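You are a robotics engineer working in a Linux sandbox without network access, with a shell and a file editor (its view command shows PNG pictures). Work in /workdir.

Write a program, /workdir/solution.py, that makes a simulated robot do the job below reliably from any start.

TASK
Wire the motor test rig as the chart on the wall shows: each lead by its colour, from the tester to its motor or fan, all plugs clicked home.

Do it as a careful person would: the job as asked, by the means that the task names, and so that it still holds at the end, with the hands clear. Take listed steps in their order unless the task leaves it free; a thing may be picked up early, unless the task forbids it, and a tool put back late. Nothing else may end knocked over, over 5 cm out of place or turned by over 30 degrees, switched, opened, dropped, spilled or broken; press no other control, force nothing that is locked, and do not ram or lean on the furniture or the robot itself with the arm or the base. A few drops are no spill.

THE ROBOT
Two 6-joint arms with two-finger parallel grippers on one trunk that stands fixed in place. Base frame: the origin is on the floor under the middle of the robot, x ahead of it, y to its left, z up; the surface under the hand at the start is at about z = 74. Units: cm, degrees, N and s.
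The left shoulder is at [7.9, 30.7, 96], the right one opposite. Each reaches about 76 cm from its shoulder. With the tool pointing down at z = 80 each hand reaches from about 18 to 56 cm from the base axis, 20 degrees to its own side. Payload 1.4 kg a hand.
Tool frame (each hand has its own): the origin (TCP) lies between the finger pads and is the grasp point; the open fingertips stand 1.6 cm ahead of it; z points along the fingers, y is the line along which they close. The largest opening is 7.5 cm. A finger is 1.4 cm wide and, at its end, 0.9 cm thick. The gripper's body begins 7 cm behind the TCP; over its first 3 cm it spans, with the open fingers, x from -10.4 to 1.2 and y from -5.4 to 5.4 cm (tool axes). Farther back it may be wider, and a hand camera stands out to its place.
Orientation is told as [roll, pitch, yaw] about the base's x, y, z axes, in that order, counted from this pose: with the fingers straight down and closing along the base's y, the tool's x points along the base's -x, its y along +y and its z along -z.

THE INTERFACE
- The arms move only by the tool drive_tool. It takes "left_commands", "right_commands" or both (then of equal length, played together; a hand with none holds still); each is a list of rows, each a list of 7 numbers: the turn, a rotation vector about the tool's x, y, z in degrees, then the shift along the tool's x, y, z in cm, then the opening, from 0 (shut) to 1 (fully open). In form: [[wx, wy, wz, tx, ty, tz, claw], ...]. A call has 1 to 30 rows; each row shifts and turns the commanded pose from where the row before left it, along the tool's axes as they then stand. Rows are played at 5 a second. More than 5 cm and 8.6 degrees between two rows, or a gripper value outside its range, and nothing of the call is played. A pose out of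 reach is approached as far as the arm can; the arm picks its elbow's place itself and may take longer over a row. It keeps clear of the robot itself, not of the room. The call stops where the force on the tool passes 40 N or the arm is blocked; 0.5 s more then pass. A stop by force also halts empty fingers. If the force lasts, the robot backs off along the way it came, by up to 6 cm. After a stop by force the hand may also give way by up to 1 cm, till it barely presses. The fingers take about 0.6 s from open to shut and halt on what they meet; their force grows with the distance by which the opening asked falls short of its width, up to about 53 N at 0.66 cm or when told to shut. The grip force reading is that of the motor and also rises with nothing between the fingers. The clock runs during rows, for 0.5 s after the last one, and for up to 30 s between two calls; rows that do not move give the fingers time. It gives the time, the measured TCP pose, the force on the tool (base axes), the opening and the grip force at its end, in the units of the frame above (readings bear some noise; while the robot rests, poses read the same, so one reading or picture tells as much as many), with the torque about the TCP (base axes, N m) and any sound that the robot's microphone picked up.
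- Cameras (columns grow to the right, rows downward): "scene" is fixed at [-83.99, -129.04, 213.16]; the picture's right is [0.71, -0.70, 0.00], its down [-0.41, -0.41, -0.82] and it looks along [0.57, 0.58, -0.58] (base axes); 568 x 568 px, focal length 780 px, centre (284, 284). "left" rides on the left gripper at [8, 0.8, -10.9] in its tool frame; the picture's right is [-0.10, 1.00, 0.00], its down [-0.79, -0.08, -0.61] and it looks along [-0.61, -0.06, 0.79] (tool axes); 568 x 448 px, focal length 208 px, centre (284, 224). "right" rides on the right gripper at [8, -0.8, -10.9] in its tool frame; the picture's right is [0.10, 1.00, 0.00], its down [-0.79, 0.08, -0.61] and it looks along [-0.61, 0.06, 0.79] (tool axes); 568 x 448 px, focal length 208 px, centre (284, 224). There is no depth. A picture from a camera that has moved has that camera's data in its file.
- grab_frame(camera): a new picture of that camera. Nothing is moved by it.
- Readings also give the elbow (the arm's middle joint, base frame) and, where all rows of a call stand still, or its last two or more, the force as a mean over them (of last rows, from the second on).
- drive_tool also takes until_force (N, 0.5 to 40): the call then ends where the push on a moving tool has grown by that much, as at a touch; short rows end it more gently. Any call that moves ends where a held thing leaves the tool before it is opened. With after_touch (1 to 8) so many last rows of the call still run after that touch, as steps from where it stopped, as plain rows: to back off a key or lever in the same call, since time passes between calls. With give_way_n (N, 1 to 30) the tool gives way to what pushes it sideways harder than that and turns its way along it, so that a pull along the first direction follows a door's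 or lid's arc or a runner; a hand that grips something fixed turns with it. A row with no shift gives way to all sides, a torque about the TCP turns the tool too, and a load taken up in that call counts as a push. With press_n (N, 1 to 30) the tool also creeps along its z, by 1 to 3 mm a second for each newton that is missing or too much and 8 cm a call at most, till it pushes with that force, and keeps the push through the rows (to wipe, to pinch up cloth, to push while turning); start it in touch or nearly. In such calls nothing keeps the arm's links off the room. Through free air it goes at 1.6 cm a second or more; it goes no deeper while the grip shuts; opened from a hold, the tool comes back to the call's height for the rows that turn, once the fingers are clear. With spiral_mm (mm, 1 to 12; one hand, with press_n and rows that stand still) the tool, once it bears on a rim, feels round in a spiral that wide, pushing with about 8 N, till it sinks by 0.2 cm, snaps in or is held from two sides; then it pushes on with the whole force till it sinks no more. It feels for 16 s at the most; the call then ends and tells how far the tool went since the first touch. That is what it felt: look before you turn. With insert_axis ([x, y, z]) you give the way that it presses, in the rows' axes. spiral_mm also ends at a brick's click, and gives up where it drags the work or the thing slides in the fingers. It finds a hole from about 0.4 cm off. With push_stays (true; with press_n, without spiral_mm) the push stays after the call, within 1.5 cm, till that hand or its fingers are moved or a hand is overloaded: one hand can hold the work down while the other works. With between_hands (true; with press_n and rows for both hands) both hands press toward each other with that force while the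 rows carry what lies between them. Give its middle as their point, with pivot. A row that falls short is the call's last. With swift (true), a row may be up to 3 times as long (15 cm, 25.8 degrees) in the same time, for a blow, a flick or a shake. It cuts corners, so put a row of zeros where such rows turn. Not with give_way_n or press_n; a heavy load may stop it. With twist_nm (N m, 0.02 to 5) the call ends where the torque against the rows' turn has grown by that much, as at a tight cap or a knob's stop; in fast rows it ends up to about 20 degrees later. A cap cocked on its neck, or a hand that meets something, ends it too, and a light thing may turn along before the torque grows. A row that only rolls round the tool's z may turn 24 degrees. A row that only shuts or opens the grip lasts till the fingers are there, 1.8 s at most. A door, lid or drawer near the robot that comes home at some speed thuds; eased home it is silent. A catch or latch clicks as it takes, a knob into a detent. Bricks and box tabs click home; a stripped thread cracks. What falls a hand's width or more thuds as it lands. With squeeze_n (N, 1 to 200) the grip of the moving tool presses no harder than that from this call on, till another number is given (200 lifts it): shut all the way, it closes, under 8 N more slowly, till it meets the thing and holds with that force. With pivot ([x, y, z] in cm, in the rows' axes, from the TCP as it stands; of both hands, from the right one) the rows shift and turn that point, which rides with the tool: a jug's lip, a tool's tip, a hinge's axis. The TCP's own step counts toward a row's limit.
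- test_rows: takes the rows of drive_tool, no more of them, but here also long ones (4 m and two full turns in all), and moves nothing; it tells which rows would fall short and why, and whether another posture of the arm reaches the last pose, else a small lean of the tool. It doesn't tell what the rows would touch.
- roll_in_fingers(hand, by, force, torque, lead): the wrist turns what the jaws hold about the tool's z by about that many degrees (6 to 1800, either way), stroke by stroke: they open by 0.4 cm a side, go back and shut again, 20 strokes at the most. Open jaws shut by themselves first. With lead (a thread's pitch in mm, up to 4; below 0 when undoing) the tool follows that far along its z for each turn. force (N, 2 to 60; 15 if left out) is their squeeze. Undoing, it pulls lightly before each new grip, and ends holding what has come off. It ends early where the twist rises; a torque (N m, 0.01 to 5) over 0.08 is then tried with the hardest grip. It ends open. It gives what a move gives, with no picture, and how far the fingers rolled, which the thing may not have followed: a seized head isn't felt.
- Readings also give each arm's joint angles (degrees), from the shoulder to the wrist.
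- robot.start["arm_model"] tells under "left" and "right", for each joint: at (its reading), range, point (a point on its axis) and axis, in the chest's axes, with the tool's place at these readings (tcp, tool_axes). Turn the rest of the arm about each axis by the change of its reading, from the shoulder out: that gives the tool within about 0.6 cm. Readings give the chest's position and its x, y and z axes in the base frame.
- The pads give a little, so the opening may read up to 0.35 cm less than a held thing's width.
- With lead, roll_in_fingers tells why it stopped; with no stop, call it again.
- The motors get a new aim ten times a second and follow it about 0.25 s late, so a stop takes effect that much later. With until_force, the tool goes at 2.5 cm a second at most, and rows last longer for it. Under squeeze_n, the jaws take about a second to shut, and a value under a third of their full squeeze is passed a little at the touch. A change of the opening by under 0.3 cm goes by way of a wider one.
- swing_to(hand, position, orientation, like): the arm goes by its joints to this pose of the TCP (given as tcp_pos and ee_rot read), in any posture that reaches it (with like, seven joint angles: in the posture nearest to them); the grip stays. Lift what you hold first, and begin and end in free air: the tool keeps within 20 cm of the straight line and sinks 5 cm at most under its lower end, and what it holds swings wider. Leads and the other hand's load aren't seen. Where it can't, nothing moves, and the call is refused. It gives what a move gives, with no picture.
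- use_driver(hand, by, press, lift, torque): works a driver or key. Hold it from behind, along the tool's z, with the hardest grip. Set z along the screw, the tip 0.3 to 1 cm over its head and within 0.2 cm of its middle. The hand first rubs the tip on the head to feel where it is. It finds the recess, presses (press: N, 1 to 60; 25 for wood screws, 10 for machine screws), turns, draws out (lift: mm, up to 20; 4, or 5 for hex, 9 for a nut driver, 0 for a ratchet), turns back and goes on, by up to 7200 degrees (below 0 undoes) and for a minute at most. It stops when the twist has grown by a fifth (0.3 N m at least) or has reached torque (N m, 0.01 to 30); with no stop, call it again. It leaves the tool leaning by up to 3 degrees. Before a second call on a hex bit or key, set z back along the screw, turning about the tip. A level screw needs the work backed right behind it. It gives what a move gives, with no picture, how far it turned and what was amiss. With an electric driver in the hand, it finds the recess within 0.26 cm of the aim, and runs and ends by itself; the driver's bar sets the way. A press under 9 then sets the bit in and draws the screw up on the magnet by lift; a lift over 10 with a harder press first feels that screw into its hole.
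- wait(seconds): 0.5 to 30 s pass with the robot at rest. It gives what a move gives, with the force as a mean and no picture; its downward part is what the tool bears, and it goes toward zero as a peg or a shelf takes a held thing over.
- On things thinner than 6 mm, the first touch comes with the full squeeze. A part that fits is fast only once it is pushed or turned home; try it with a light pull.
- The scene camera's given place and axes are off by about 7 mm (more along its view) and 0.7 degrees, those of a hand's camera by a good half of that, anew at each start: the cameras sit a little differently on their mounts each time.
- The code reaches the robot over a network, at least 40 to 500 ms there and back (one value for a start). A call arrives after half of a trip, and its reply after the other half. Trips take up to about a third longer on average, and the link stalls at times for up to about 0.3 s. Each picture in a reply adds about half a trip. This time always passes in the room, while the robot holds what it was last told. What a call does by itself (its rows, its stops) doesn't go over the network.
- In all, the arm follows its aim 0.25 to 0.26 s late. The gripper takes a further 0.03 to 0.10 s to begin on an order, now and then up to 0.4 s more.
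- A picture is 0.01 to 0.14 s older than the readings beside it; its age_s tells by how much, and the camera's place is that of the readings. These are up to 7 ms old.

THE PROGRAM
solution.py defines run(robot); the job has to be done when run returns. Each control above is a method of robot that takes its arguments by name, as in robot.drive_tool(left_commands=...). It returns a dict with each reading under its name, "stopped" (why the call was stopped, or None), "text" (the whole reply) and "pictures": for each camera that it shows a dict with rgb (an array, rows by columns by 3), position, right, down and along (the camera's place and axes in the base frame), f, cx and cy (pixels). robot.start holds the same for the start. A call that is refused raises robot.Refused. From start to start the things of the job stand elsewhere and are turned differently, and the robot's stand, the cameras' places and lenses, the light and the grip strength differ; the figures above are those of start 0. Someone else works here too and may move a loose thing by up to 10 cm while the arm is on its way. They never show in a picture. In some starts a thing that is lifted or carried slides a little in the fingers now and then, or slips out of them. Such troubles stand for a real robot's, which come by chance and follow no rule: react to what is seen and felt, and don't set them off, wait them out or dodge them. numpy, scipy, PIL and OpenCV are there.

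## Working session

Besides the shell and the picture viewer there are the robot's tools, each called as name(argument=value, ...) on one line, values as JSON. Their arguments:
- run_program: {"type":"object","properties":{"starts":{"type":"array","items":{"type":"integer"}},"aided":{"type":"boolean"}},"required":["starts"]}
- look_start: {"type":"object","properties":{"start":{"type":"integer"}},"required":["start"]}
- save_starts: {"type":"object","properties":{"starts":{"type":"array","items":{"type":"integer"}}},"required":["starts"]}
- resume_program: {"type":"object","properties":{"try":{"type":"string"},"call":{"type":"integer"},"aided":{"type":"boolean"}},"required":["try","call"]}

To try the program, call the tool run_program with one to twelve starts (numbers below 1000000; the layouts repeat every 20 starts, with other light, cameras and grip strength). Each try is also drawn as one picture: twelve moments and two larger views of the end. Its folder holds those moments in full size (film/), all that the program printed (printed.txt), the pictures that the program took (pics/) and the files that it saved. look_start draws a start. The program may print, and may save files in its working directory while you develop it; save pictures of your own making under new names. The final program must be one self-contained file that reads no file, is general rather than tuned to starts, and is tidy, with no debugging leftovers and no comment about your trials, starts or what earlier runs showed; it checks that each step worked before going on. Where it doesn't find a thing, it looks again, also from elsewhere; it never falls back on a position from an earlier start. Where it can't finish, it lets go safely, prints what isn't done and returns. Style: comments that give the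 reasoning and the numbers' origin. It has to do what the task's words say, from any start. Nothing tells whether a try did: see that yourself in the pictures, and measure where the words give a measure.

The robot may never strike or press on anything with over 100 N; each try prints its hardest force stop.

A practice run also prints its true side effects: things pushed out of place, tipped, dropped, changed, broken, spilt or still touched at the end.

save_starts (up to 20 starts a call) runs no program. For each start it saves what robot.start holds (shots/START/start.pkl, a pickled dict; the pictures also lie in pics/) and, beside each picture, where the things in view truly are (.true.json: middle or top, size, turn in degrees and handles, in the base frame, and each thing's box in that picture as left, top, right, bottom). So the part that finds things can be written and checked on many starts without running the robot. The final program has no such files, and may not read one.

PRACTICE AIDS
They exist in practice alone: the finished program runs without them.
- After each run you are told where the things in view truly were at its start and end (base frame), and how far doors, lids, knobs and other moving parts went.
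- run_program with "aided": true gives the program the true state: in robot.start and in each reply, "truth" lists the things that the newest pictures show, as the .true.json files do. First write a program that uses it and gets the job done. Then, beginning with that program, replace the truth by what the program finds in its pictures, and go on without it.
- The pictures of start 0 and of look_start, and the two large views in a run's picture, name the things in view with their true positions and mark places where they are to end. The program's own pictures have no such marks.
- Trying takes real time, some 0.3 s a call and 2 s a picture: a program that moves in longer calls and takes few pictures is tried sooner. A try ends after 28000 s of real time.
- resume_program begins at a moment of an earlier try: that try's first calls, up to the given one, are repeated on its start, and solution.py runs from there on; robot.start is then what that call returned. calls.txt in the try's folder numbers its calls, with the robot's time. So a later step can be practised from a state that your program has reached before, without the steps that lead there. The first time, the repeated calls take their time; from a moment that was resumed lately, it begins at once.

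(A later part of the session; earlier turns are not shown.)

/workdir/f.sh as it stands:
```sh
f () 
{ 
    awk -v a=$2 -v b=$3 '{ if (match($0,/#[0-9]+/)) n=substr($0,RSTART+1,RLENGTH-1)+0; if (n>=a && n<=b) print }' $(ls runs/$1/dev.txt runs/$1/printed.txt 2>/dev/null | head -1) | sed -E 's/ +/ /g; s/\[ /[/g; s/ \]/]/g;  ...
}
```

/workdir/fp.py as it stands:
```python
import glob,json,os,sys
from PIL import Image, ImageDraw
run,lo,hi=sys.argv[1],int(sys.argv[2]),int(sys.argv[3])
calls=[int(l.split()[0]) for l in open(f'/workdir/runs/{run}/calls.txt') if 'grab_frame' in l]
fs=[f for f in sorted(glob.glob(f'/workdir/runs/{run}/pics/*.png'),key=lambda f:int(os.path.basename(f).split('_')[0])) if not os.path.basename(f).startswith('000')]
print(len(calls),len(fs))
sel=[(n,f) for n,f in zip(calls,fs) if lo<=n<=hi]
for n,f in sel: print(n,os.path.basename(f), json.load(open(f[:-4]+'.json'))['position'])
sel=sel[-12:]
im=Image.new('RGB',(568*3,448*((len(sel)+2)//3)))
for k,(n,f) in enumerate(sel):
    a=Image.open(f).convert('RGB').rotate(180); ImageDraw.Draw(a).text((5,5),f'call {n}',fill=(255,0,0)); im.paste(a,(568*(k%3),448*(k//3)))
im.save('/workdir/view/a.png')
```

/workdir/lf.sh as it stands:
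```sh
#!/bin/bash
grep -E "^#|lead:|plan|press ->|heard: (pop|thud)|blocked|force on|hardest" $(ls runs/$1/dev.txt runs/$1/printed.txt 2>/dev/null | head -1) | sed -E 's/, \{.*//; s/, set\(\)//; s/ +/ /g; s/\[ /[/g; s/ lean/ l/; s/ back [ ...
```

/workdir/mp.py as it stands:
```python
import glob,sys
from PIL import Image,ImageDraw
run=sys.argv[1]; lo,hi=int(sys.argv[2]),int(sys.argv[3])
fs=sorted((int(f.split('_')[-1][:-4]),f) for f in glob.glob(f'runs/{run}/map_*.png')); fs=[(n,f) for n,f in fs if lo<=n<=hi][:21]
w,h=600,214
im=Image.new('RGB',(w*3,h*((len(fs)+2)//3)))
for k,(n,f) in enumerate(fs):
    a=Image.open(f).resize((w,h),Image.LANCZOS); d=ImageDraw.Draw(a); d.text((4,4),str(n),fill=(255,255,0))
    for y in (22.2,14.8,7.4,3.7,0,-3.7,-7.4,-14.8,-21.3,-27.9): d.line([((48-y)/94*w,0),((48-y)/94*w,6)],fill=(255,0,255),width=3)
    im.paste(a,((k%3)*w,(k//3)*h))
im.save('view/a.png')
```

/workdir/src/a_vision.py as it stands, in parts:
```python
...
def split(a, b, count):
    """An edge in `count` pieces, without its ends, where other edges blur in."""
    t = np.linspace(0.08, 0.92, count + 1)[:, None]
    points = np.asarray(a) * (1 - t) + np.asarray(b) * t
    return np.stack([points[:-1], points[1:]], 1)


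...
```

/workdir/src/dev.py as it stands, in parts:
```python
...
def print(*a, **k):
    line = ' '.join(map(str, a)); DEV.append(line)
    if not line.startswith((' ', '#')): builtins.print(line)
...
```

```bash
cd /workdir && . ./f.sh; f 027_start403 372 482 | grep -v "look . ok"; python3 fp.py 027_start403 370 432 >/dev/null
```

```text
 #373 survey -> 1 views r(-9,27,18 s0.7) r(-12,33,25 s0.6) g(-13,13,93 SIDE s0.6)
 #373 plan -> ('green', None) caught awkward g 0s
 ways plug 
 ways shift 2.7 r y13 l20 | 2.8 r y13 l40 | 2.8 r y13 l20 | 2.8 r y13 l20 
#375 t577 shift <right green [-12.99 12.64 -3.35] [87.9 1.9 92.9] s0.61 lean 20 back 0.5 turn 0> 14.78
 #377 follow green [-13.03 12.49 -3.09] [88.1 0.1 94.3] s0.64 rel [-1.04 -0.49 9.42] 
 #377 follow green [-13.04 12.55 -3.19] [88.2 -0.4 94.1] s0.67 rel [-1.11 -0.49 9.52] 
 #379 follow green [-13.07 12.46 -3.15] [88. 0. 93.3] s0.65 rel [-0.33 -0.05 3.25] 
 #381 follow green [-13.07 12.25 -2.99] [89.9 0.7 93.2] s0.62 rel [-0.28 0.14 1.39] 
 #383 pick -> held [0.03 0. -0.28] [90. 0.3 0.] width 1.06
 #384 arc -> top 11 end [-8.8 14.2 -1.94] [29.9 0.2 59.7]
 #387 right hand out of reach, approached as far as the arm can: row 2 (row 2: the arm would meet the robot's body; short by 0.4 cm and 0.0 degrees)
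 #393 survey -> 1 views r(-12,33,24 s0.6) r(-9,27,18 s0.6) g(-8,15,79 SIDE s0.6)
 #393 plan -> ('green', None) caught awkward g 0s
 ways plug 
 ways shift 2.6 r y15 l20 | 2.7 r y15 l40 | 2.8 r y15 l20 | 2.8 r y15 l20 
#395 t611 shift <right green [-7.63 14.97 -3.16] [87.9 2.9 78.8] s0.59 lean 20 back 0.5 turn 0> 14.78
 #397 follow green [-7.59 15.2 -3.63] [90.8 1.6 78.4] s0.72 rel [-0.92 -0.13 10.52] 
 #397 follow green [-7.63 14.89 -3.19] [88.4 3.6 78.2] s0.68 rel [-0.6 -0.11 10.07] 
 #399 follow green [-7.65 14.92 -3.2] [90.9 3. 78.6] s0.63 rel [-0.44 -0.18 3.38] 
 #401 look r NOT LOCATED tool [-7.77 14.35 -1.67] [0. -20. 78.9] corr [0.09 0.12 -0.06] [-0.1 0.2 -0.]
 #401 follow green [-7.68 14.93 -3.09] [90.1 3.9 78.3] s0.67 rel [-0.58 -0.03 1.42] 
 #403 pick -> held [0.11 0. -0.18] [90. 0. 0.] width 1.04
 #404 arc -> top 7 end [-8.8 14.2 -1.89] [150.1 0.1 -29.8]
 #412 survey -> 1 views r(-9,27,18 s0.6) r(-12,33,24 s0.6) g(-10,15,38 SIDE s0.6)
 #412 plan -> ('green', None) caught awkward g 0s
 ways plug 
 ways shift 3.3 l y15 l20 | 3.4 l y15 l40 | 3.5 l y15 l20 | 3.5 l y15 l20 
#413 t642 shift <left green [-9.98 15.23 -2.99] [97.3 -0.4 38.] s0.59 lean 20 back 0.5 turn 0> 14.78
 #415 follow green [-9.95 15.25 -2.98] [-1.8 -2.8 36.5] s0.55 rel [-0.55 0.16 9.85] 
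 #415 follow green [-9.87 15.36 -3.31] [111.9 -0.5 38.5] s0.73 rel [-0.67 0.14 10.17] 
 #417 follow green [-9.8 15.43 -3.29] [112.5 -0.6 38.3] s0.64 rel [-0.53 -0.12 3.47] 
 #419 look l NOT LOCATED tool [-10.33 15.17 -1.59] [0.1 -20.1 38.3] corr [-0.01 0.09 -0.06] [-0. 0.2 -0.]
 #419 follow green [-9.84 15.42 -3.27] [112.2 -0.7 38.8] s0.65 rel [-0.54 0.1 1.69] 
 #421 pick -> held [0.01 0. -0.35] [90. 0.1 0.] width 1.04
 #422 arc -> top 9 end [-7.2 14.2 -1.98] [30.1 -0.1 0.2]
 #429 survey -> 1 views r(-12,33,24 s0.7) r(-9,27,18 s0.6) g(-6,14,37 SIDE s0.4)
 #429 plan -> ('green', None) caught awkward g 0s
 ways plug 
 ways shift 3.3 l y14 l20 | 3.4 l y14 l40 | 3.5 l y14 l20 | 3.5 l y14 l20 
#430 t666 shift <left green [-6.34 13.63 -3.14] [88.7 3.8 36.8] s0.35 lean 20 back 0.5 turn 0> 14.78
 #432 follow green [-6.29 13.94 -3.33] [88.3 19.7 21.5] s0.68 rel [-0.83 -0.34 9.89] 
 #432 follow green [-6.21 14. -3.21] [88.2 5. 27.5] s0.43 rel [-0.96 -0.28 9.77] 
 #434 follow green [-6.51 13.77 -2.95] [88.6 20.1 21.6] s0.62 rel [-0.44 -0.06 3.64] 
 #436 follow green [-6.63 13.73 -2.79] [88.5 21.1 22.] s0.68 rel [-0.48 0.14 1.53] 
 #438 pick -> held [0.07 0. -0.27] [90. 20.5 0.] width 1.07
 #439 arc -> top 8 end [-8.8 14.2 -1.93] [151.9 10.3 -11.6]
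 #446 survey -> 1 views r(-12,33,24 s0.6) r(-9,27,18 s0.6) g(-10,16,37 SIDE s0.7)
 #446 plan -> ('green', None) caught awkward g 0s
 ways plug 
 ways shift 3.3 l y16 l20 | 3.4 l y16 l40 | 3.5 l y16 l20 | 3.5 l y16 l20 
#447 t692 shift <left green [-10.44 16.29 -3.17] [87.7 1.2 37.1] s0.72 lean 20 back 0.5 turn 0> 14.78
 #449 follow green [-10.36 16.48 -3.47] [91.4 2.9 35.9] s0.68 rel [-0.78 -0.09 10.1] 
 #449 follow green [-10.43 16.42 -3.35] [91.3 2.8 36.3] s0.70 rel [-0.68 -0.08 9.98] 
 #451 follow green [-10.49 16.38 -3.21] [89.8 3.2 36.3] s0.65 rel [-0.5 -0.01 3.33] 
 #453 look l NOT LOCATED tool [-10.8 16.03 -1.66] [-0.2 -19.9 36.5] corr [0.05 0.03 -0.] [-0.1 0.1 -0.]
 #453 follow green [-10.45 16.43 -3.23] [89.6 3.2 36.1] s0.60 rel [-0.52 -0.11 1.57] 
 #455 pick -> held [-0.03 0. -0.24] [90. -0.1 0.] width 1.04
 #456 arc -> top 9 end [-8.8 14.2 -1.92] [29.9 -0.2 0.3]
 #463 survey -> 1 views r(-9,27,18 s0.7) r(-12,33,25 s0.7) g(-8,13,26 SIDE s0.4)
 #463 plan -> ('green', None) caught awkward g 0s
 ways plug 
 ways shift 5.2 l y13 l20 | 5.3 l y13 l40 | 5.4 l y13 l20 | 5.4 l y13 l20 
#464 t716 shift <left green [-8.09 13.48 -3.57] [87.1 6.9 26.4] s0.40 lean 20 back 0.5 turn 0> 14.78
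 #466 follow green [-8.26 13.96 -3.29] [83.7 21.2 14.2] s0.69 rel [-0.6 -0.66 9.26] 
 #466 follow green [-7.94 14.18 -3.53] [89.9 13.3 16.1] s0.57 rel [-0.99 -0.76 9.5] 
 #468 follow green [-8.63 13.79 -2.76] [84.4 24.6 14.1] s0.73 rel [-0.31 -0.03 3.59] 
 #470 follow green [-8.83 13.76 -2.62] [85.3 24. 14.8] s0.71 rel [-0.16 -0.04 1.53] 
 #472 pick -> held [-0.02 0. -0.42] [90. 23.9 -0.] width 1.09
 #473 arc -> top 7 end [-7.2 14.2 -2.01] [152.1 11.7 -8.9]
 #480 survey -> 1 views r(-9,27,19 s0.7) r(-12,33,24 s0.6) g(-7,15,19 SIDE s0.6)
 #480 plan -> ('green', None) caught awkward g 0s
 ways plug 
 ways shift 6.2 l y15 l20 | 6.3 l y15 l40 | 6.4 l y15 l20 | 6.4 l y15 l20 
#481 t740 tug <left green [-10.25 9.84 -3.45] [0. 0. -85.9] s0.00 lean 30 back 0.7 turn 0> [0.51 -6.98 -0.]
```

View /workdir/view/a.png

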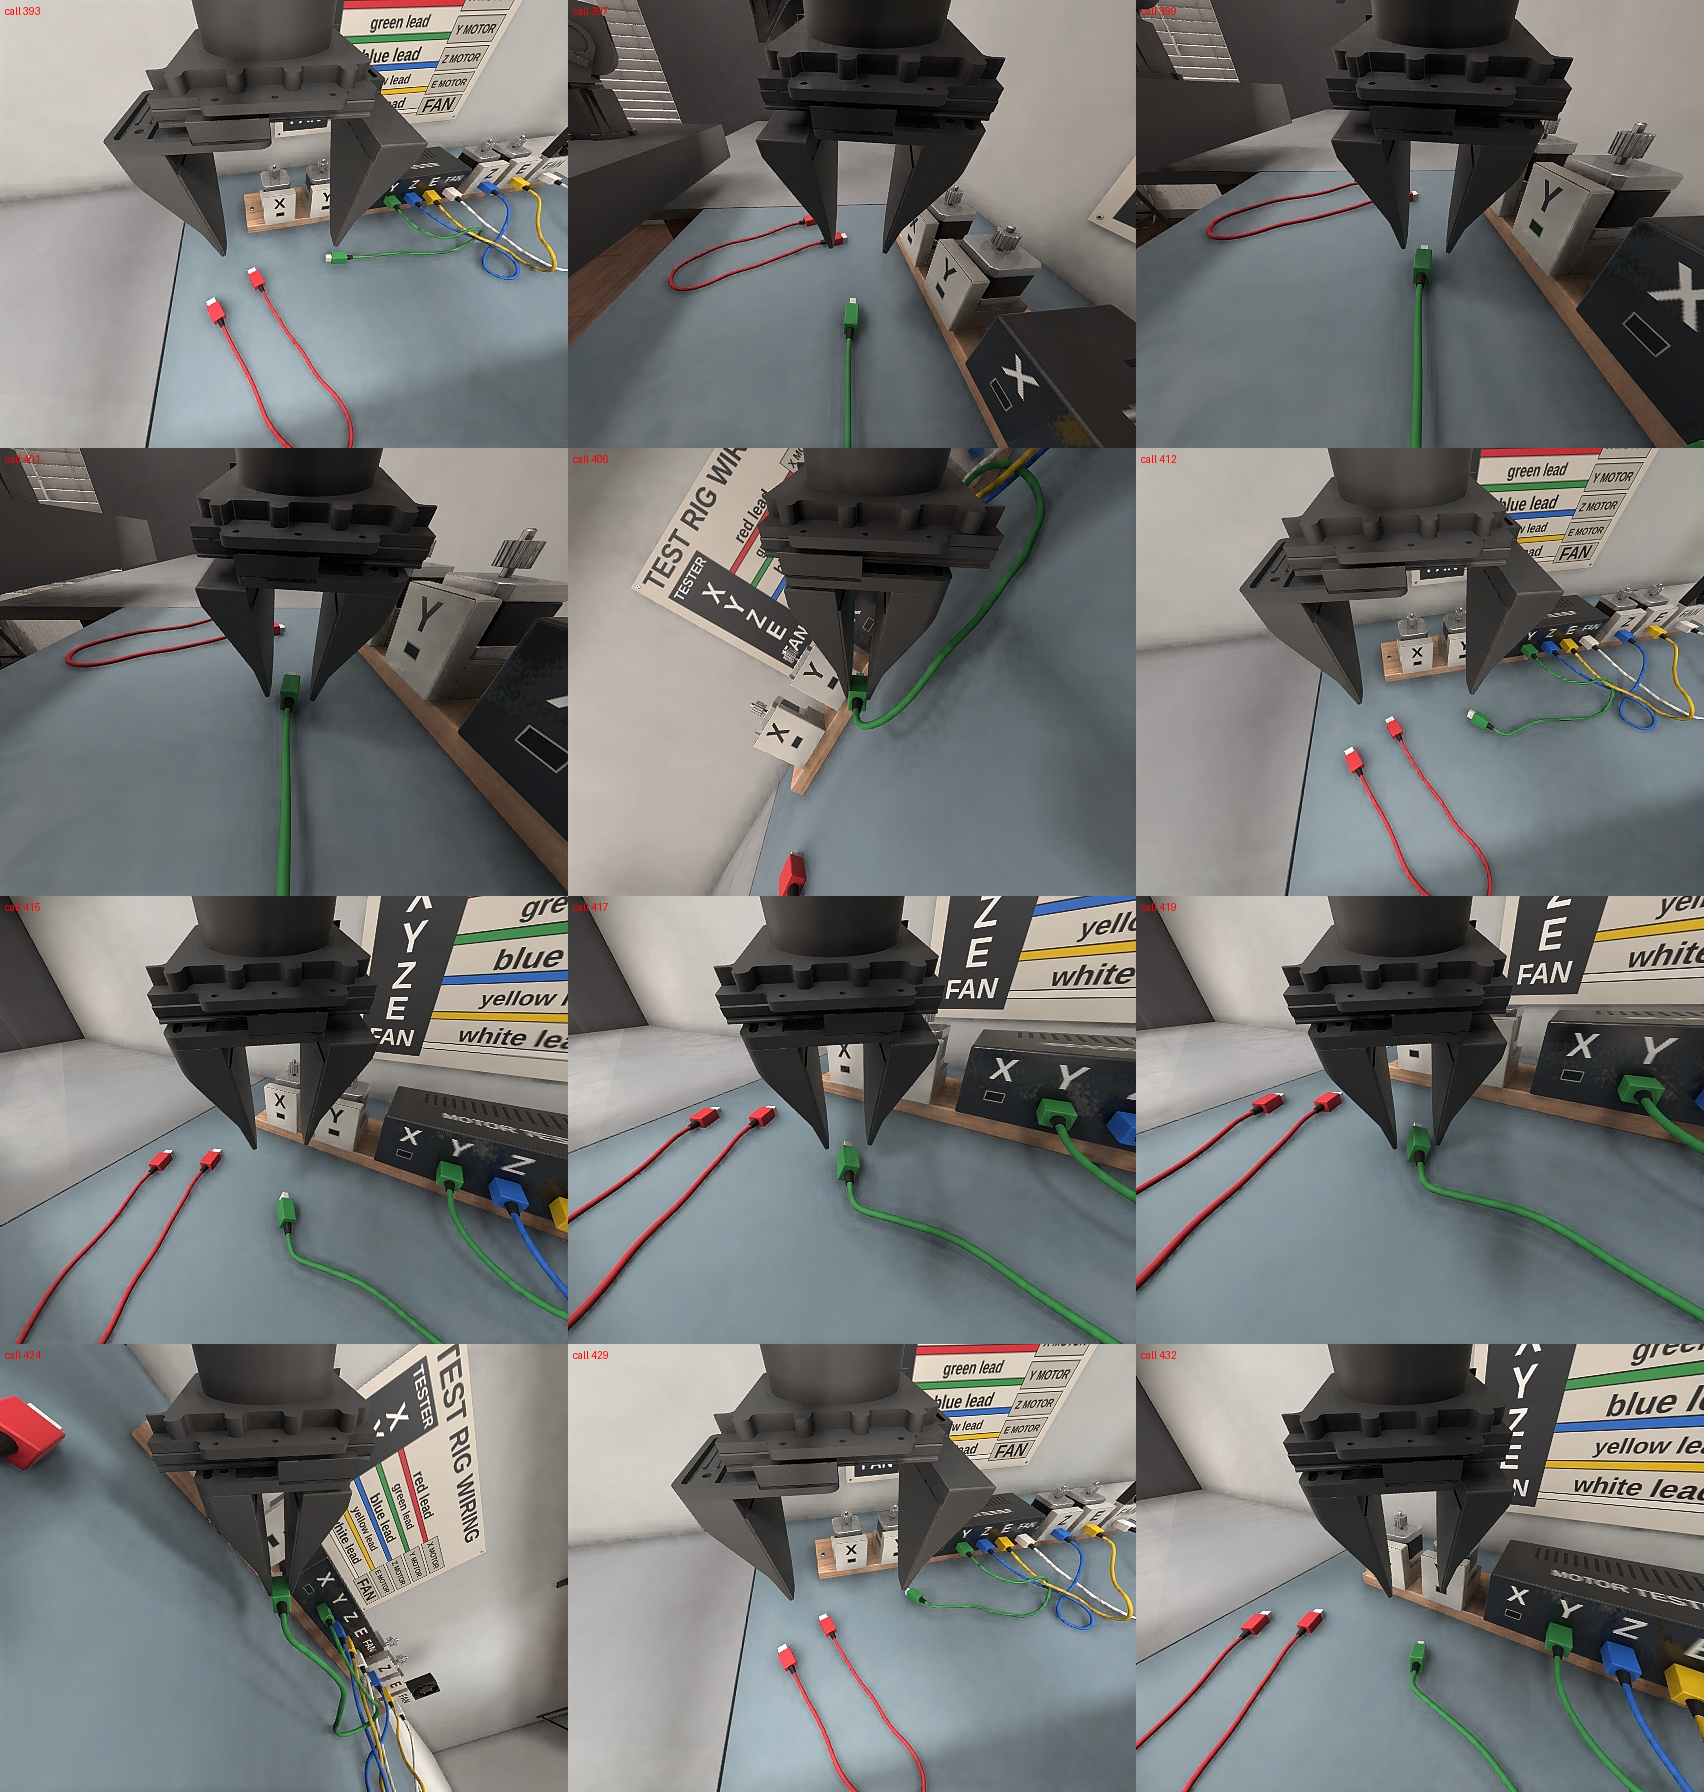

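```bash
cd /workdir && ./lf.sh 027_start419 130 | grep -v "^$" | awk '/^PLAN/{p=$0; next} {print substr(p,6,16) "|" $0}' | head -70; python3 mp.py 027_start419 300 760
```

```text
('red', 31) caug|  #17 hoist <left red [-8 -7 -3] [1 -2 6] l 40> 31
('white', -30) c|  #49 hoist <right white [-3 6 -3] [3 -2 6] l 40> -30
('white', -30) c|  #84 hoist <right white [-9 -19 -2] [1 0 -4] l 40> -30
('blue', None) c|  #116 shift <right blue [-19 -18 -3 ] [0 -3 -9] l -10> -18
('blue', None) c|  #142 plug_in <left blue [-9 -6 -3] [-3 -2 -3] l 50> ('tester', 'Z') OK
('blue', None) c|  #176 plug_in <right blue [-11 -17 -3] [0 -0 -58] l 50> ('load', 'Z') OK
('white', None) |  #208 plug_in <right white [-9 -24 -3] [-1 -0 -13] l 50> ('tester', 'FAN') no no no no !! the plug didn't click home
('white', None) |  #287 plug_in <right white [-9 -8 -3] [-1 3 4] l 50> ('tester', 'FAN') OK
('white', None) |  #319 plug_in <right white [-9 -27 -2] [4 -3 -53] l 50> ('load', 'FAN') OK
('yellow', None)|  #346 shift <left yellow [-12 6 -3] [-3 -1 -30] l 20> -1
('yellow', None)|  #365 shift <left yellow [-9 9 -3] [-1 -2 21] l 20> 9
('yellow', None)|  #384 plug_in <left yellow [-8 -0 -3] [-2 -2 -16] l 50> ('tester', 'E') OK
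('yellow', None)|  #416 plug_in <right yellow [-6 9 -3] [-1 -1 32] l 50> ('load', 'E') OK
('green', None) |  #442 shift <left green [-13 23 -3] [0 -0 -8] l 20> 23
('red', 31) caug|  #459 hoist <left red [-7 27 -3] [0 -0 -15] l 40> 31
('green', 21) ca|  #483 hoist <left green [-14 17 -3] [-2 -0 -27] l 20> 21
('green', None) |  #509 plug_in <left green [-8 17 -3] [-2 -2 23] l 50> ('tester', 'Y') OK
('green', None) |  #538 plug_in <left green [-9 20 -3] [-9 -2 50] l 50> ('load', 'Y') OK
('red', None) ca|  #568 plug_in <left red [-7 28 -3] [-2 0 81 ] l 50> ('load', 'X') OK
('red', None) ca|  #594 tug <left red [-21 17 -3] [0 0 -50] l -10> [4 -5 -0 ]
('red', None) ca|  #606 shift <right red [-20 16 -3] [-0 1 134] l 40> 8
('red', None) ca|  #632 tug <left red [-7 9 -3] [0 0 52] l 30> [-4 -5 -0 ] { #638 heard: pop}
('red', None) ca|  #640 inspect
('red', None) ca|  #651 plug_in <left red [-9 11 -4] [-4 3 1] l 50> ('tester', 'X') OK
('red', None) ca|  #676 tug <left red [-8 1 -3] [0 0 -82] l 30> [0 -6 -0 ]
None caught awkw|  #708 inspect
None caught awkw|  #715 press_again ('tester', 'X') { #727 heard: pop} !! the fingers didn't close on the plug alone
None caught awkw|  #731 inspect
None caught awkw|  #743 inspect
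```

View /workdir/view/a.png

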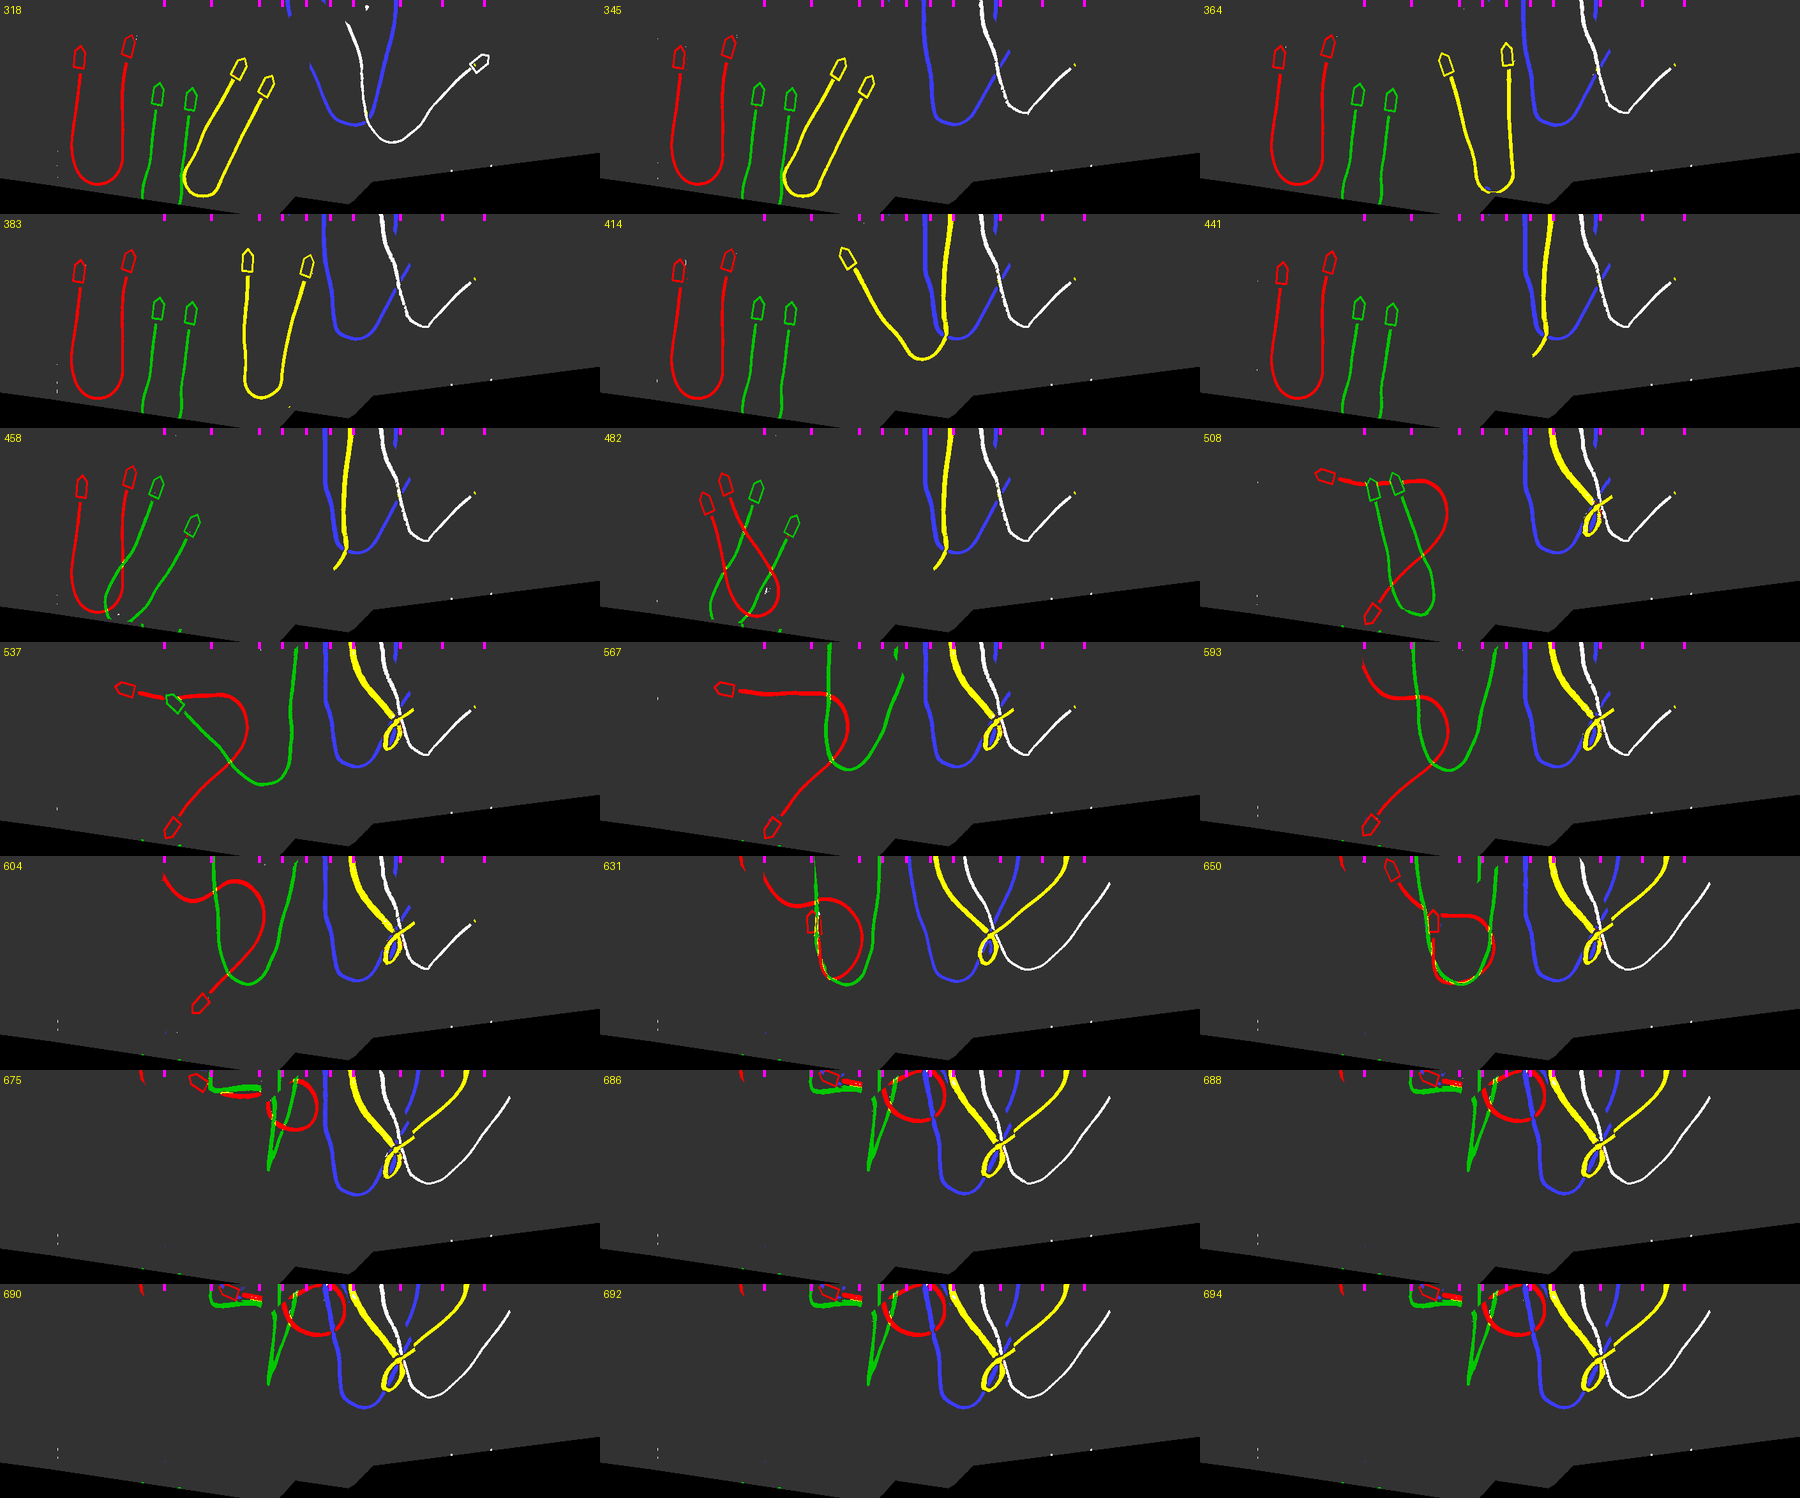

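```bash
cd /workdir && ./lf.sh 027_start426 100 | grep -v "^$" | awk '/^PLAN/{p=$0; next} {print substr(p,8,1) substr(p,index(p,",")+1,4) "|" $0}' | cut -c1-150 | head -64; python3 mp.py 027_start426 0 520
```

```text
b -36|  #16 hoist <right blue [-10 -23 -3] [-3 -1 12] l 40> -36
r 31)|  #51 hoist <left red [-13 -5 -3] [-2 -1 5] l 20> 31
w Non|  #85 plug_in <right white [-7 -5 -3] [-1 -1 -13 ] l 50> ('load', 'FAN') OK
w Non|  #120 plug_in <right white [-9 -8 -3] [-2 0 51] l 50> ('tester', 'FAN') OK
g 19)|  #157 hoist <left green [-7 16 -3] [-0 -1 9] l 40> 19
g 19)|  #191 hoist <left green [-6 15 -3] [-1 0 16] l 40> 19
y 8) |  #224 hoist <right yellow [-7 6 -3] [-1 -2 -25 ] l 40> 8
y Non|  #258 plug_in <right yellow [-8 4 -3] [-2 -2 13] l 50> ('tester', 'E') OK
y Non|  #294 plug_in <right yellow [-10 10 -3] [-1 -2 38] l 50> ('load', 'E') OK
g Non|  #330 plug_in <left green [-6 15 -3] [-3 -1 28] l 50> ('tester', 'Y') OK
g Non|  #365 plug_in <left green [-9 20 -3] [-3 -1 42] l 50> ('load', 'Y') OK
r Non|  #400 plug_in <left red [-8 27 -3] [-0 -1 11] l 50> ('tester', 'X') OK
r Non|  #436 plug_in <left red [-9 29 -3] [-2 -0 54] l 50> ('load', 'X') OK
b Non|  #470 shift <right blue [-10 -35 -3] [-0 -5 -56] l 20> -35
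b Non|  #495 shift <right blue [-9 -35 -3 ] [3 -4 -45] l 20> -35
b Non|  #520 shift <right blue [-8 -37 -3] [2 -4 -42] l 20> -37
b Non|  #545 tug <right blue [-13 -32 -3] [0 0 -56] l 30> [-3 5 0 ]
b Non|  #564 shift <right blue [-14 -32 -3] [1 -3 -57] l 20> -32
b Non|  #589 shift <right blue [-9 -33 -3] [0 -2 -30] l 20> -33
b Non|  #614 tug <right blue [-19 -30 -3] [0 0 30] l -10> [6 3 0 ]
b Non|  #625 shift <right blue [-18 -30 -3] [5 2 -152] l 0 turn 180> -22
b Non|  #644 shift <right blue [-20 -12 -2] [91 1 179] l -10 turn 180> -14
b Non|  #672 tug <right blue [-9 -20 -3] [0 0 -18] l 10> [-6 2 0 ]
b Non|  #683 shift <right blue [-7 -15 -2] [87 2 85 ] l 20> -14
b Non|  #702 shift <right blue [-6 -12 -3] [86 0 45] l 20> -14
b Non|  #721 shift <right blue [-5 -24 -2 ] [90 -0 -34] l 40> -24
b Non|  #738 shift <right blue [-4 -15 -3] [95 1 33] l 40> -14 { #751 heard: pop}
b Non|  #752 inspect
b -36|  #773 tug <right blue [-5 -16 -3] [0 0 31] l 30> [-5 -3 -0 ] { #779 heard: pop}
b -36|  #781 inspect
w Non|  #802 tug <right white [-7 -11 -3] [0 0 32] l 30> [-5 -3 -0 ]
w Non|  #813 tug <right white [-14 -16 -3] [0 0 36] l -10> [-5 -4 -0 ]
w Non|  #824 plug_in <right white [-11 -14 -3 ] [-0 0 38] l 50> ('tester', 'FAN') OK
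y Non|  #860 tug <right yellow [-9 -5 -3] [0 0 -6] l 10> [-6 0 0 ] { #866 heard: pop}
y Non|  #868 inspect
y -36|  #879 tug <right yellow [-13 -5 -3] [0 0 15] l -10> [-6 -1 -0 ]
y -36|  #890 hoist <right yellow [-12 -6 -3] [2 0 14] l 40> -36
y -36|  #917 hoist <right yellow [-9 -30 -3 ] [-2 2 14] l 40> -36
b Non|  #943 shift <right blue [-4 -18 -3] [90 -1 -29] l 40> -18
b Non|  #962 plug_in <right blue [-4 -21 -3] [2 -2 -69] l 50> ('load', 'Z') OK
b Non|  #989 tug <right blue [-8 -14 -3] [0 0 5] l 10> [-6 -0 -0 ] { #995 heard: pop}
b Non|  #997 inspect
b Non|  #1010 plug_in <right blue [-7 -10 -2] [-0 0 14] l 50> ('tester', 'Z') { #1020 heard: pop, pop} OK
b Non|  #1033 inspect
w -23|  #1048 hoist <right white [-7 -13 -3] [3 -1 -54 ] l 40> -23
b Non|  #1072 tug <right blue [-6 -8 -3] [0 0 -36] l 30> [-5 4 0 ]
b Non|  #1086 shift <left blue [-8 -11 -3] [2 2 -84] l 40> -14
b Non|  #1104 plug_in <right blue [-7 -13 -3] [2 1 -55] l 50> ('load', 'Z') OK
w Non|  #1129 plug_in <right white [-9 -26 -3] [0 3 15] l 50> ('load', 'FAN') { #1150 heard: snap | stopped in row 15 (right hand): the arm was blocke
w Non|  #1157 shift <right white [-9 -20 -3] [100 -2 -58] l 20> -12
w Non|  #1177 plug_in <right white [-8 -13 -2] [3 -1 -3] l 50> ('tester', 'FAN') !! the plug sits askew in the fingers
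w Non|  #1194 shift <right white [-7 -18 -3] [97 -1 -13] l 20> -10
w Non|  #1213 tug <right white [-18 -13 -3] [0 0 66] l 10> [-2 -6 -0 ]
w Non|  #1226 shift <right white [-17 -12 -2] [0 -5 36] l 0> -7
w Non|  #1245 shift <right white [-8 -6 -3] [94 -1 -0] l 20> -7
w Non|  #1264 plug_in <right white [-8 -6 -3] [5 -5 9] l 50> ('tester', 'FAN') !! the fingers didn't close on the plug alone
w Non|  #1280 tug <right white [-12 -7 -3] [0 0 38] l -10> [-5 -4 -0 ]
w Non|  #1293 tug <right white [-20 -15 -3] [0 0 67] l -10> [-2 -6 -0 ]
w Non|  #1306 shift <right white [-17 -14 -2] [4 -2 27] l 0> -7
w Non|  #1325 shift <right white [-8 -7 -3] [95 -2 -2] l 20> -7
w Non|  #1344 plug_in <right white [-8 -8 -2] [1 -5 3] l 50> ('tester', 'FAN') !! the plug sits askew in the fingers
w Non|  #1363 tug <right white [-20 -17 -3] [0 0 75] l 10> [-1 -6 -0 ]
w Non|  #1376 shift <right white [-14 -12 -4] [-6 2 39] l 20> -7 !! the fingers didn't close on the plug alone
w Non|  #1390 tug <right white [-18 -16 -3] [0 0 69] l 10> [-2 -6 -0 ] { #1394 stopped in row 2 (right hand): the force on the tool changed by as much
```

View /workdir/view/a.png

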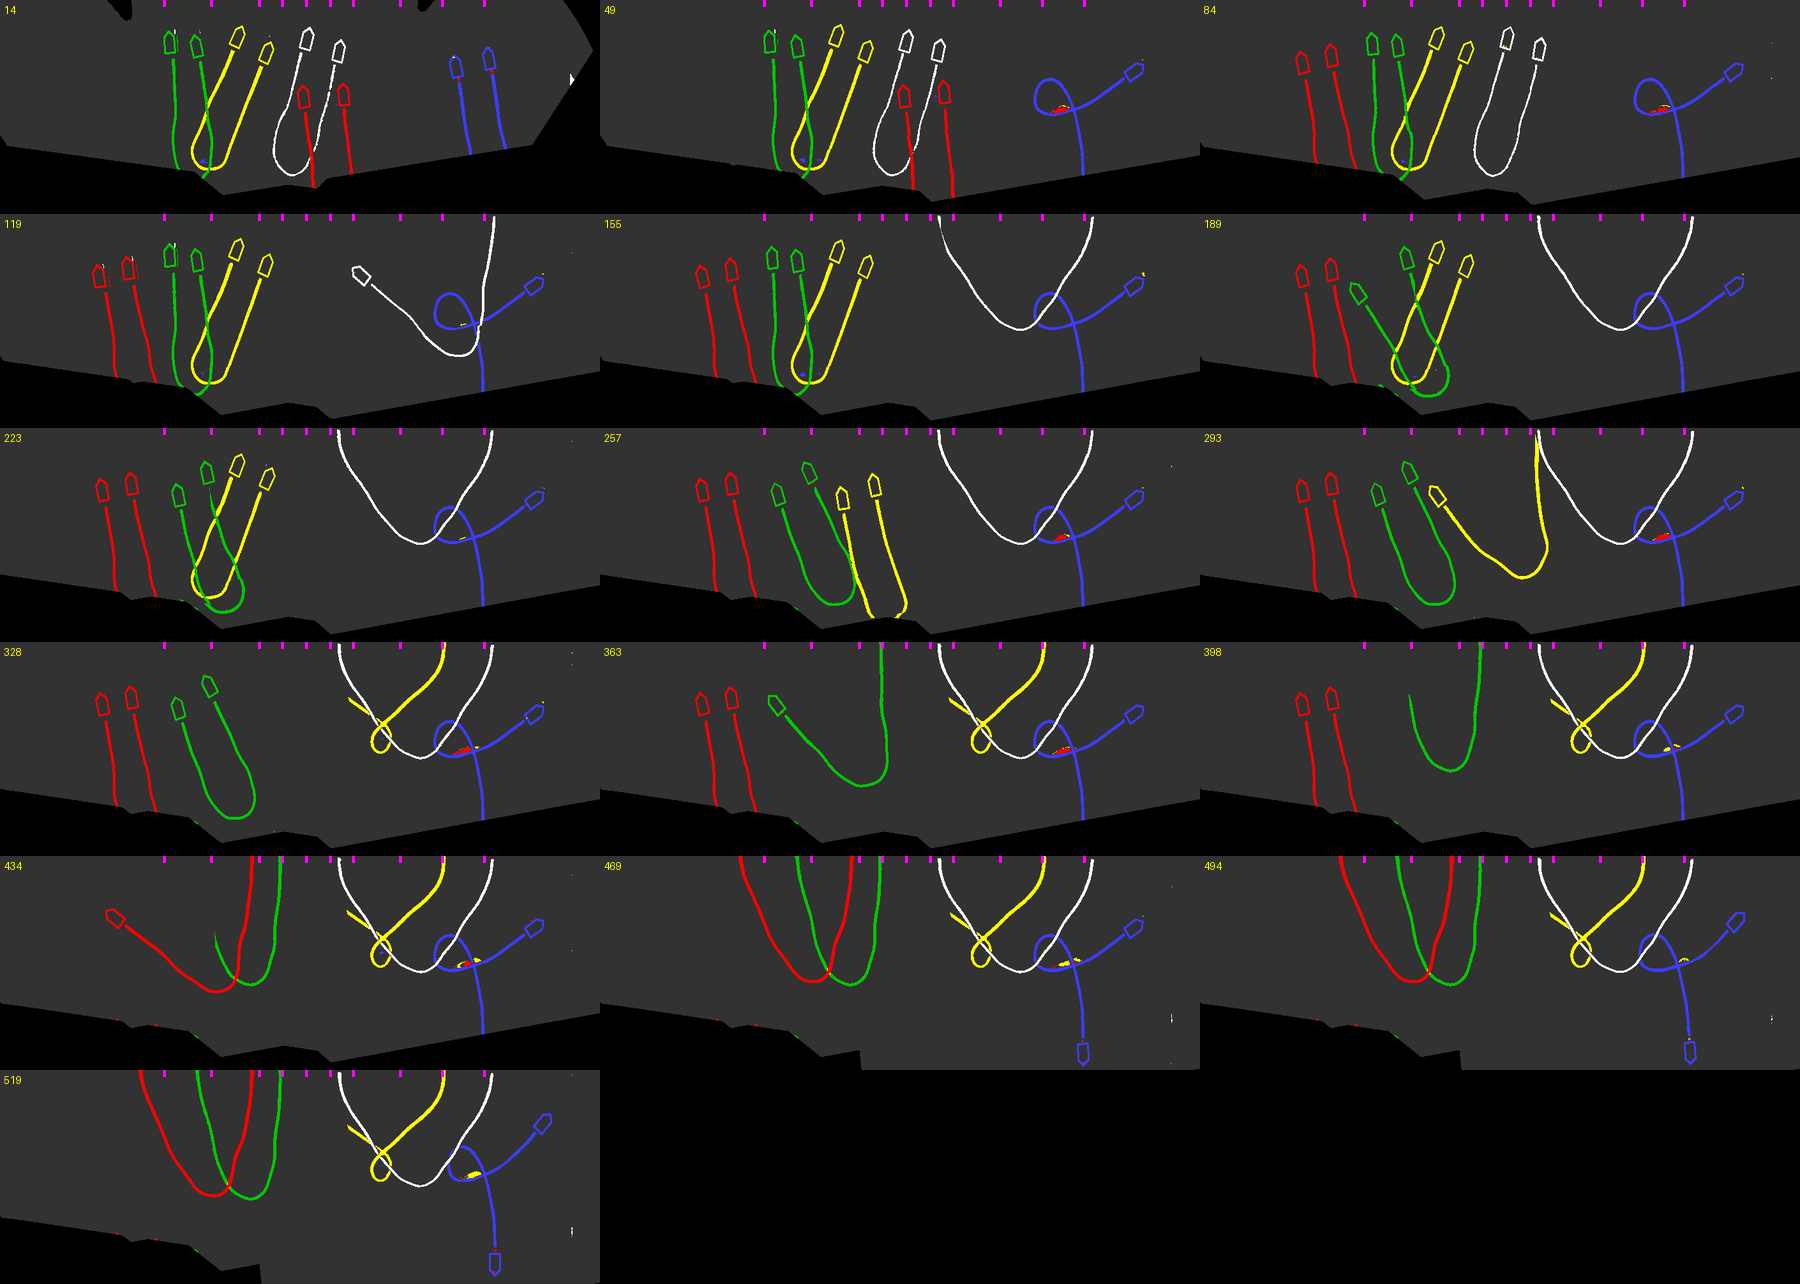

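```bash
cd /workdir && cp -r src src_v8 && cat > st.py <<'EOF'
import re,glob,os,sys
runs=sorted(glob.glob('runs/02[12457]_start*')) if len(sys.argv)<2 else sorted(glob.glob(f'runs/{sys.argv[1]}_start*'))
for d in runs:
    L=open(d+'/dev.txt').read().split('\n')
    acts=[]; filled={}
    for l in L:
        m=re.match(r'#(\d+) t\d+ (hoist|shift|tug|plug_in) <(\w+) (\w+) \[(.*?)\] \[(.*?)\]',l)
        if m:
            p=list(map(float,m[5].split())); r=list(map(float,m[6].split()))
            acts.append(dict(n=int(m[1]),k=m[2],c=m[4],p=p,r=r,inn=filled.get(m[4],0),ok=None))
        if 'press -> True' in l and acts and acts[-1]['k']=='plug_in': filled[acts[-1]['c']]=filled.get(acts[-1]['c'],0)+1; acts[-1]['ok']=1
    out=[]
    for c in ('red','green','blue','yellow','white'):
        A=[a for a in acts if a['c']==c]
        s=''.join(('P' if a['ok'] else 'p' if a['k']=='plug_in' else a['k'][0])+('*' if 45<abs(a['r'][0])<135 else '') for a in A)
        if '*' in s or len(s)>6: out.append(c[0]+':'+s[:40])
    print(d[5:].replace('_start',' '),len(acts),' '.join(out))
EOF
python3 st.py
```

```text
021 100 15 
021 101 16 r:hs*PP
021 105 15 
021 108 17 
021 109 16 
021 113 33 r:hsptsssPstssts*tssstsP
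021 114 13 
021 115 17 y:h*ppPP
021 116 12 
021 117 18 r:hspPsssP
021 118 13 
021 119 20 
022 122 16 
022 123 18 w:hPs*P
022 124 16 
022 126 16 
022 127 15 
022 130 12 
022 131 14 
022 132 17 
022 133 18 
022 137 16 
022 153 24 g:hsssPsP b:h*ssssPP w:hs*PP
022 157 16 
024 200 13 
024 202 25 g:hhh*PP b:hhhhhhtPP
024 203 18 
024 208 17 
024 212 17 r:hhPs*P
024 213 23 y:hpssPsP
024 214 32 y:h*PPtP w:PPttsps*pppstsstsPtP
024 215 18 
024 217 14 
024 219 15 
024 233 29 y:shsssssssPP
024 239 19 b:sh*PP
025 241 13 
025 246 15 
025 253 17 
027 400 18 w:hPppppsP
027 402 16 
027 403 49 g:Ps*s*s*s*s*s*ts*tts*ts*s*ts*tts*tts*tts*
027 405 14 
027 406 17 
027 408 23 g:hhhssPtttPP
027 412 13 w:h*PP
027 413 34 y:tsstsshssPP w:hssPtttsP
027 414 13 
027 415 16 y:h*sPP
027 419 24 r:hhPtstPt
027 426 72 b:hssstsstss*ts*s*s*s*ts*PtPtsPP y:hPPtthhPs*ttPtPtsP w:PPttPhPs*ps*tss*pttss*ptstts
```

```bash
cd /workdir && cat > st2.py <<'EOF'
import re,glob,os,sys
import numpy as np
def parse(d):
    L=open(d+'/dev.txt').read().split('\n'); ev=[]; loose={}; filled={}; caught=''
    for l in L:
        m=re.search(r'#(\d+) survey -> (\d+) views (.*)',l)
        if m and int(m[2]):
            cur={}
            for c,x,y,h,side,s in re.findall(r'(\w)\((-?\d+),(-?\d+),(-?\d+)( SIDE)? s([\d.]+)\)',m[3]): cur.setdefault(c,[]).append((int(x),int(y),int(h),bool(side)))
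            loose=cur; ev.append(dict(k='survey',n=int(m[1]),loose=cur))
        m=re.search(r'plan -> .* caught (.*) awkward',l)
        if m: caught=m[1]
        m=re.match(r'#(\d+) t\d+ (hoist|shift|tug|plug_in) <(\w+) (\w+) \[(.*?)\] \[(.*?)\].*?lean (\S+) .*> (.*)',l)
        if m: ev.append(dict(n=int(m[1]),k=m[2],arm=m[3][0],c=m[4][0],p=list(map(float,m[5].split())),r=list(map(float,m[6].split())),lean=m[7],goal=m[8],inn=filled.get(m[4][0],0),ok=None,loose=loose,caught=caught,err=''))
        A=[e for e in ev if e['k']!='survey']
        if 'press -> True' in l and A and A[-1]['k']=='plug_in': filled[A[-1]['c']]=filled.get(A[-1]['c'],0)+1; A[-1]['ok']=1
        if 'lead:' in l and A: A[-1]['err']=l.split('lead:')[1]
    return ev
def code(a): return ('P' if a['ok'] else 'p' if a['k']=='plug_in' else a['k'][0])+('*' if 45<abs(a['r'][0])<135 else '')
if __name__=='__main__':
    runs=sorted(glob.glob('runs/02[12457]_start*')); H=[]; B=[]
    for d in runs:
        ev=parse(d); name=d[6:].replace('_start',' ')
        for i,e in enumerate(ev):
            if e['k']=='hoist':
                nxt=next((s for s in ev[i+1:] if s['k']=='survey'),None)
                H.append((name,e,nxt['loose'].get(e['c'],[]) if nxt else []))
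            if e['k']=='plug_in' and e['ok'] and e['inn']==0:
                rest=''.join(code(a) for a in ev[i+1:] if a['k']!='survey' and a['c']==e['c'])
                B.append((name,e,rest))
    bad=[h for h in H if len(h[2])<2 or max(abs(p[2]) for p in h[2])>60 or any(p[3] for p in h[2])]
    print('hoists',len(H),'bad',len(bad))
    for n,e,res in bad: print(' ',n,e['n'],e['arm'],e['c'],code(e),np.round(e['p'][:2]).astype(int),int(e['r'][2]),'l'+e['lean'],'->',e['goal'],[p[:3]+(('S',) if p[3] else ()) for p in res],'under' if re.search(e['c']+r'\w_',e['caught']) else '',e['err'][:22])
    print('begun',len(B))
    for lo,hi in ((0,30),(30,45),(45,60),(60,80),(80,181)):
        S=[b for b in B if len(b[1]['loose'].get(b[1]['c'],[]))==2 and lo<=max(abs(p[2]) for p in b[1]['loose'][b[1]['c']])<hi]
        print(lo,hi,len(S),[b[2][:12] for b in S if b[2] not in('P','pP')])
    print('single',[(b[0],b[2][:12]) for b in B if len(b[1]['loose'].get(b[1]['c'],[]))<2])
EOF
python3 st2.py
```

```text
hoists 222 bad 18
  22 131 18 r w h [ -6 -10] -6 l40 -> -36 [(-10, -33, 23)]  
  22 133 82 r b h [-15 -20] -32 l-10 -> -23 [(-3, -23, 58), (-9, -19, 70)] under 
  24 202 80 r b h [-11 -16] -42 l40 -> -16 [(-12, -17, -27)]   the hand didn't get d
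  24 202 102 r b h [-12 -17] -27 l40 -> -17 [(-12, -17, -27)]   the hand didn't get d
  24 202 124 r b h [-12 -17] -26 l20 -> -17 [(-11, -16, -42)]   the hand didn't get d
  24 202 146 r b h [-11 -16] -42 l20 -> -16 [(-11, -16, -43)]   the fingers rest on s
  24 202 166 r b h [-11 -16] -42 l0 -> -16 [(-11, -16, -43)]   the fingers rest on s
  24 202 258 r b h [-12 -17] -26 l40 -> -17 [(-12, -17, -29)]   the hand didn't get d
  24 202 332 l g h [-8 21] 4 l40 -> 24 [(-9, 18, 3), (-9, 24, 0, 'S')]  
  24 212 47 l r h [ -8 -14] -22 l40 -> 37 [(-11, 38, 73)]  
  24 213 80 r r h [ -6 -13] 20 l40 -> 8 [(-3, 5, 45), (-13, 12, 70)] under 
  24 213 135 r r h [-13  12] 70 l40 -> 8 [(-8, 4, -30, 'S'), (-4, 10, -24)]  
  24 213 320 l y h [-4 15] 4 l40 -> 18 [(-3, 15, 3)] under 
  27 408 84 l g h [-16  10] 24 l20 -> 31 [(-26, 38, 124), (-9, 30, 12)] under 
  27 408 157 l g h [-9 30] 12 l40 -> 31 [(-10, 25, -54), (-26, 38, 155)]  
  27 413 50 r b h [-15 -20] -33 l-10 -> -20 [(-2, -17, 85), (-9, -18, 95)]  
  27 426 16 r b h [-10 -24] 12 l40 -> -36 [(-11, -36, -56)]  
  27 426 890 r y h [-12  -7] 14 l40 -> -36 [(-9, -30, 15), (-10, -35, -22, 'S')]  
begun 255
0 30 189 ['sP', 'pPtP', 'sP', 'spP', 'Pttsps*pppst', 'PtP', 'sP', 'sP', 'ppppsP', 'tttsP', 'PttPhPs*ps*t', 'PtthhPs*ttPt']
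30 45 38 ['tP', 's*P', 'sP', 'sP', 'sP', 's*P', 'sP', 'sP', 'sP', 'tP', 'tP']
45 60 17 ['sssP', 'tP', 'sP']
60 80 7 ['stssts*tssst', 'spP', 'sP', 'tPtsPP']
80 181 2 ['s*s*s*s*s*s*', 'tstPt']
single [('22 131', 'P'), ('27 408', 'tttPP')]
```

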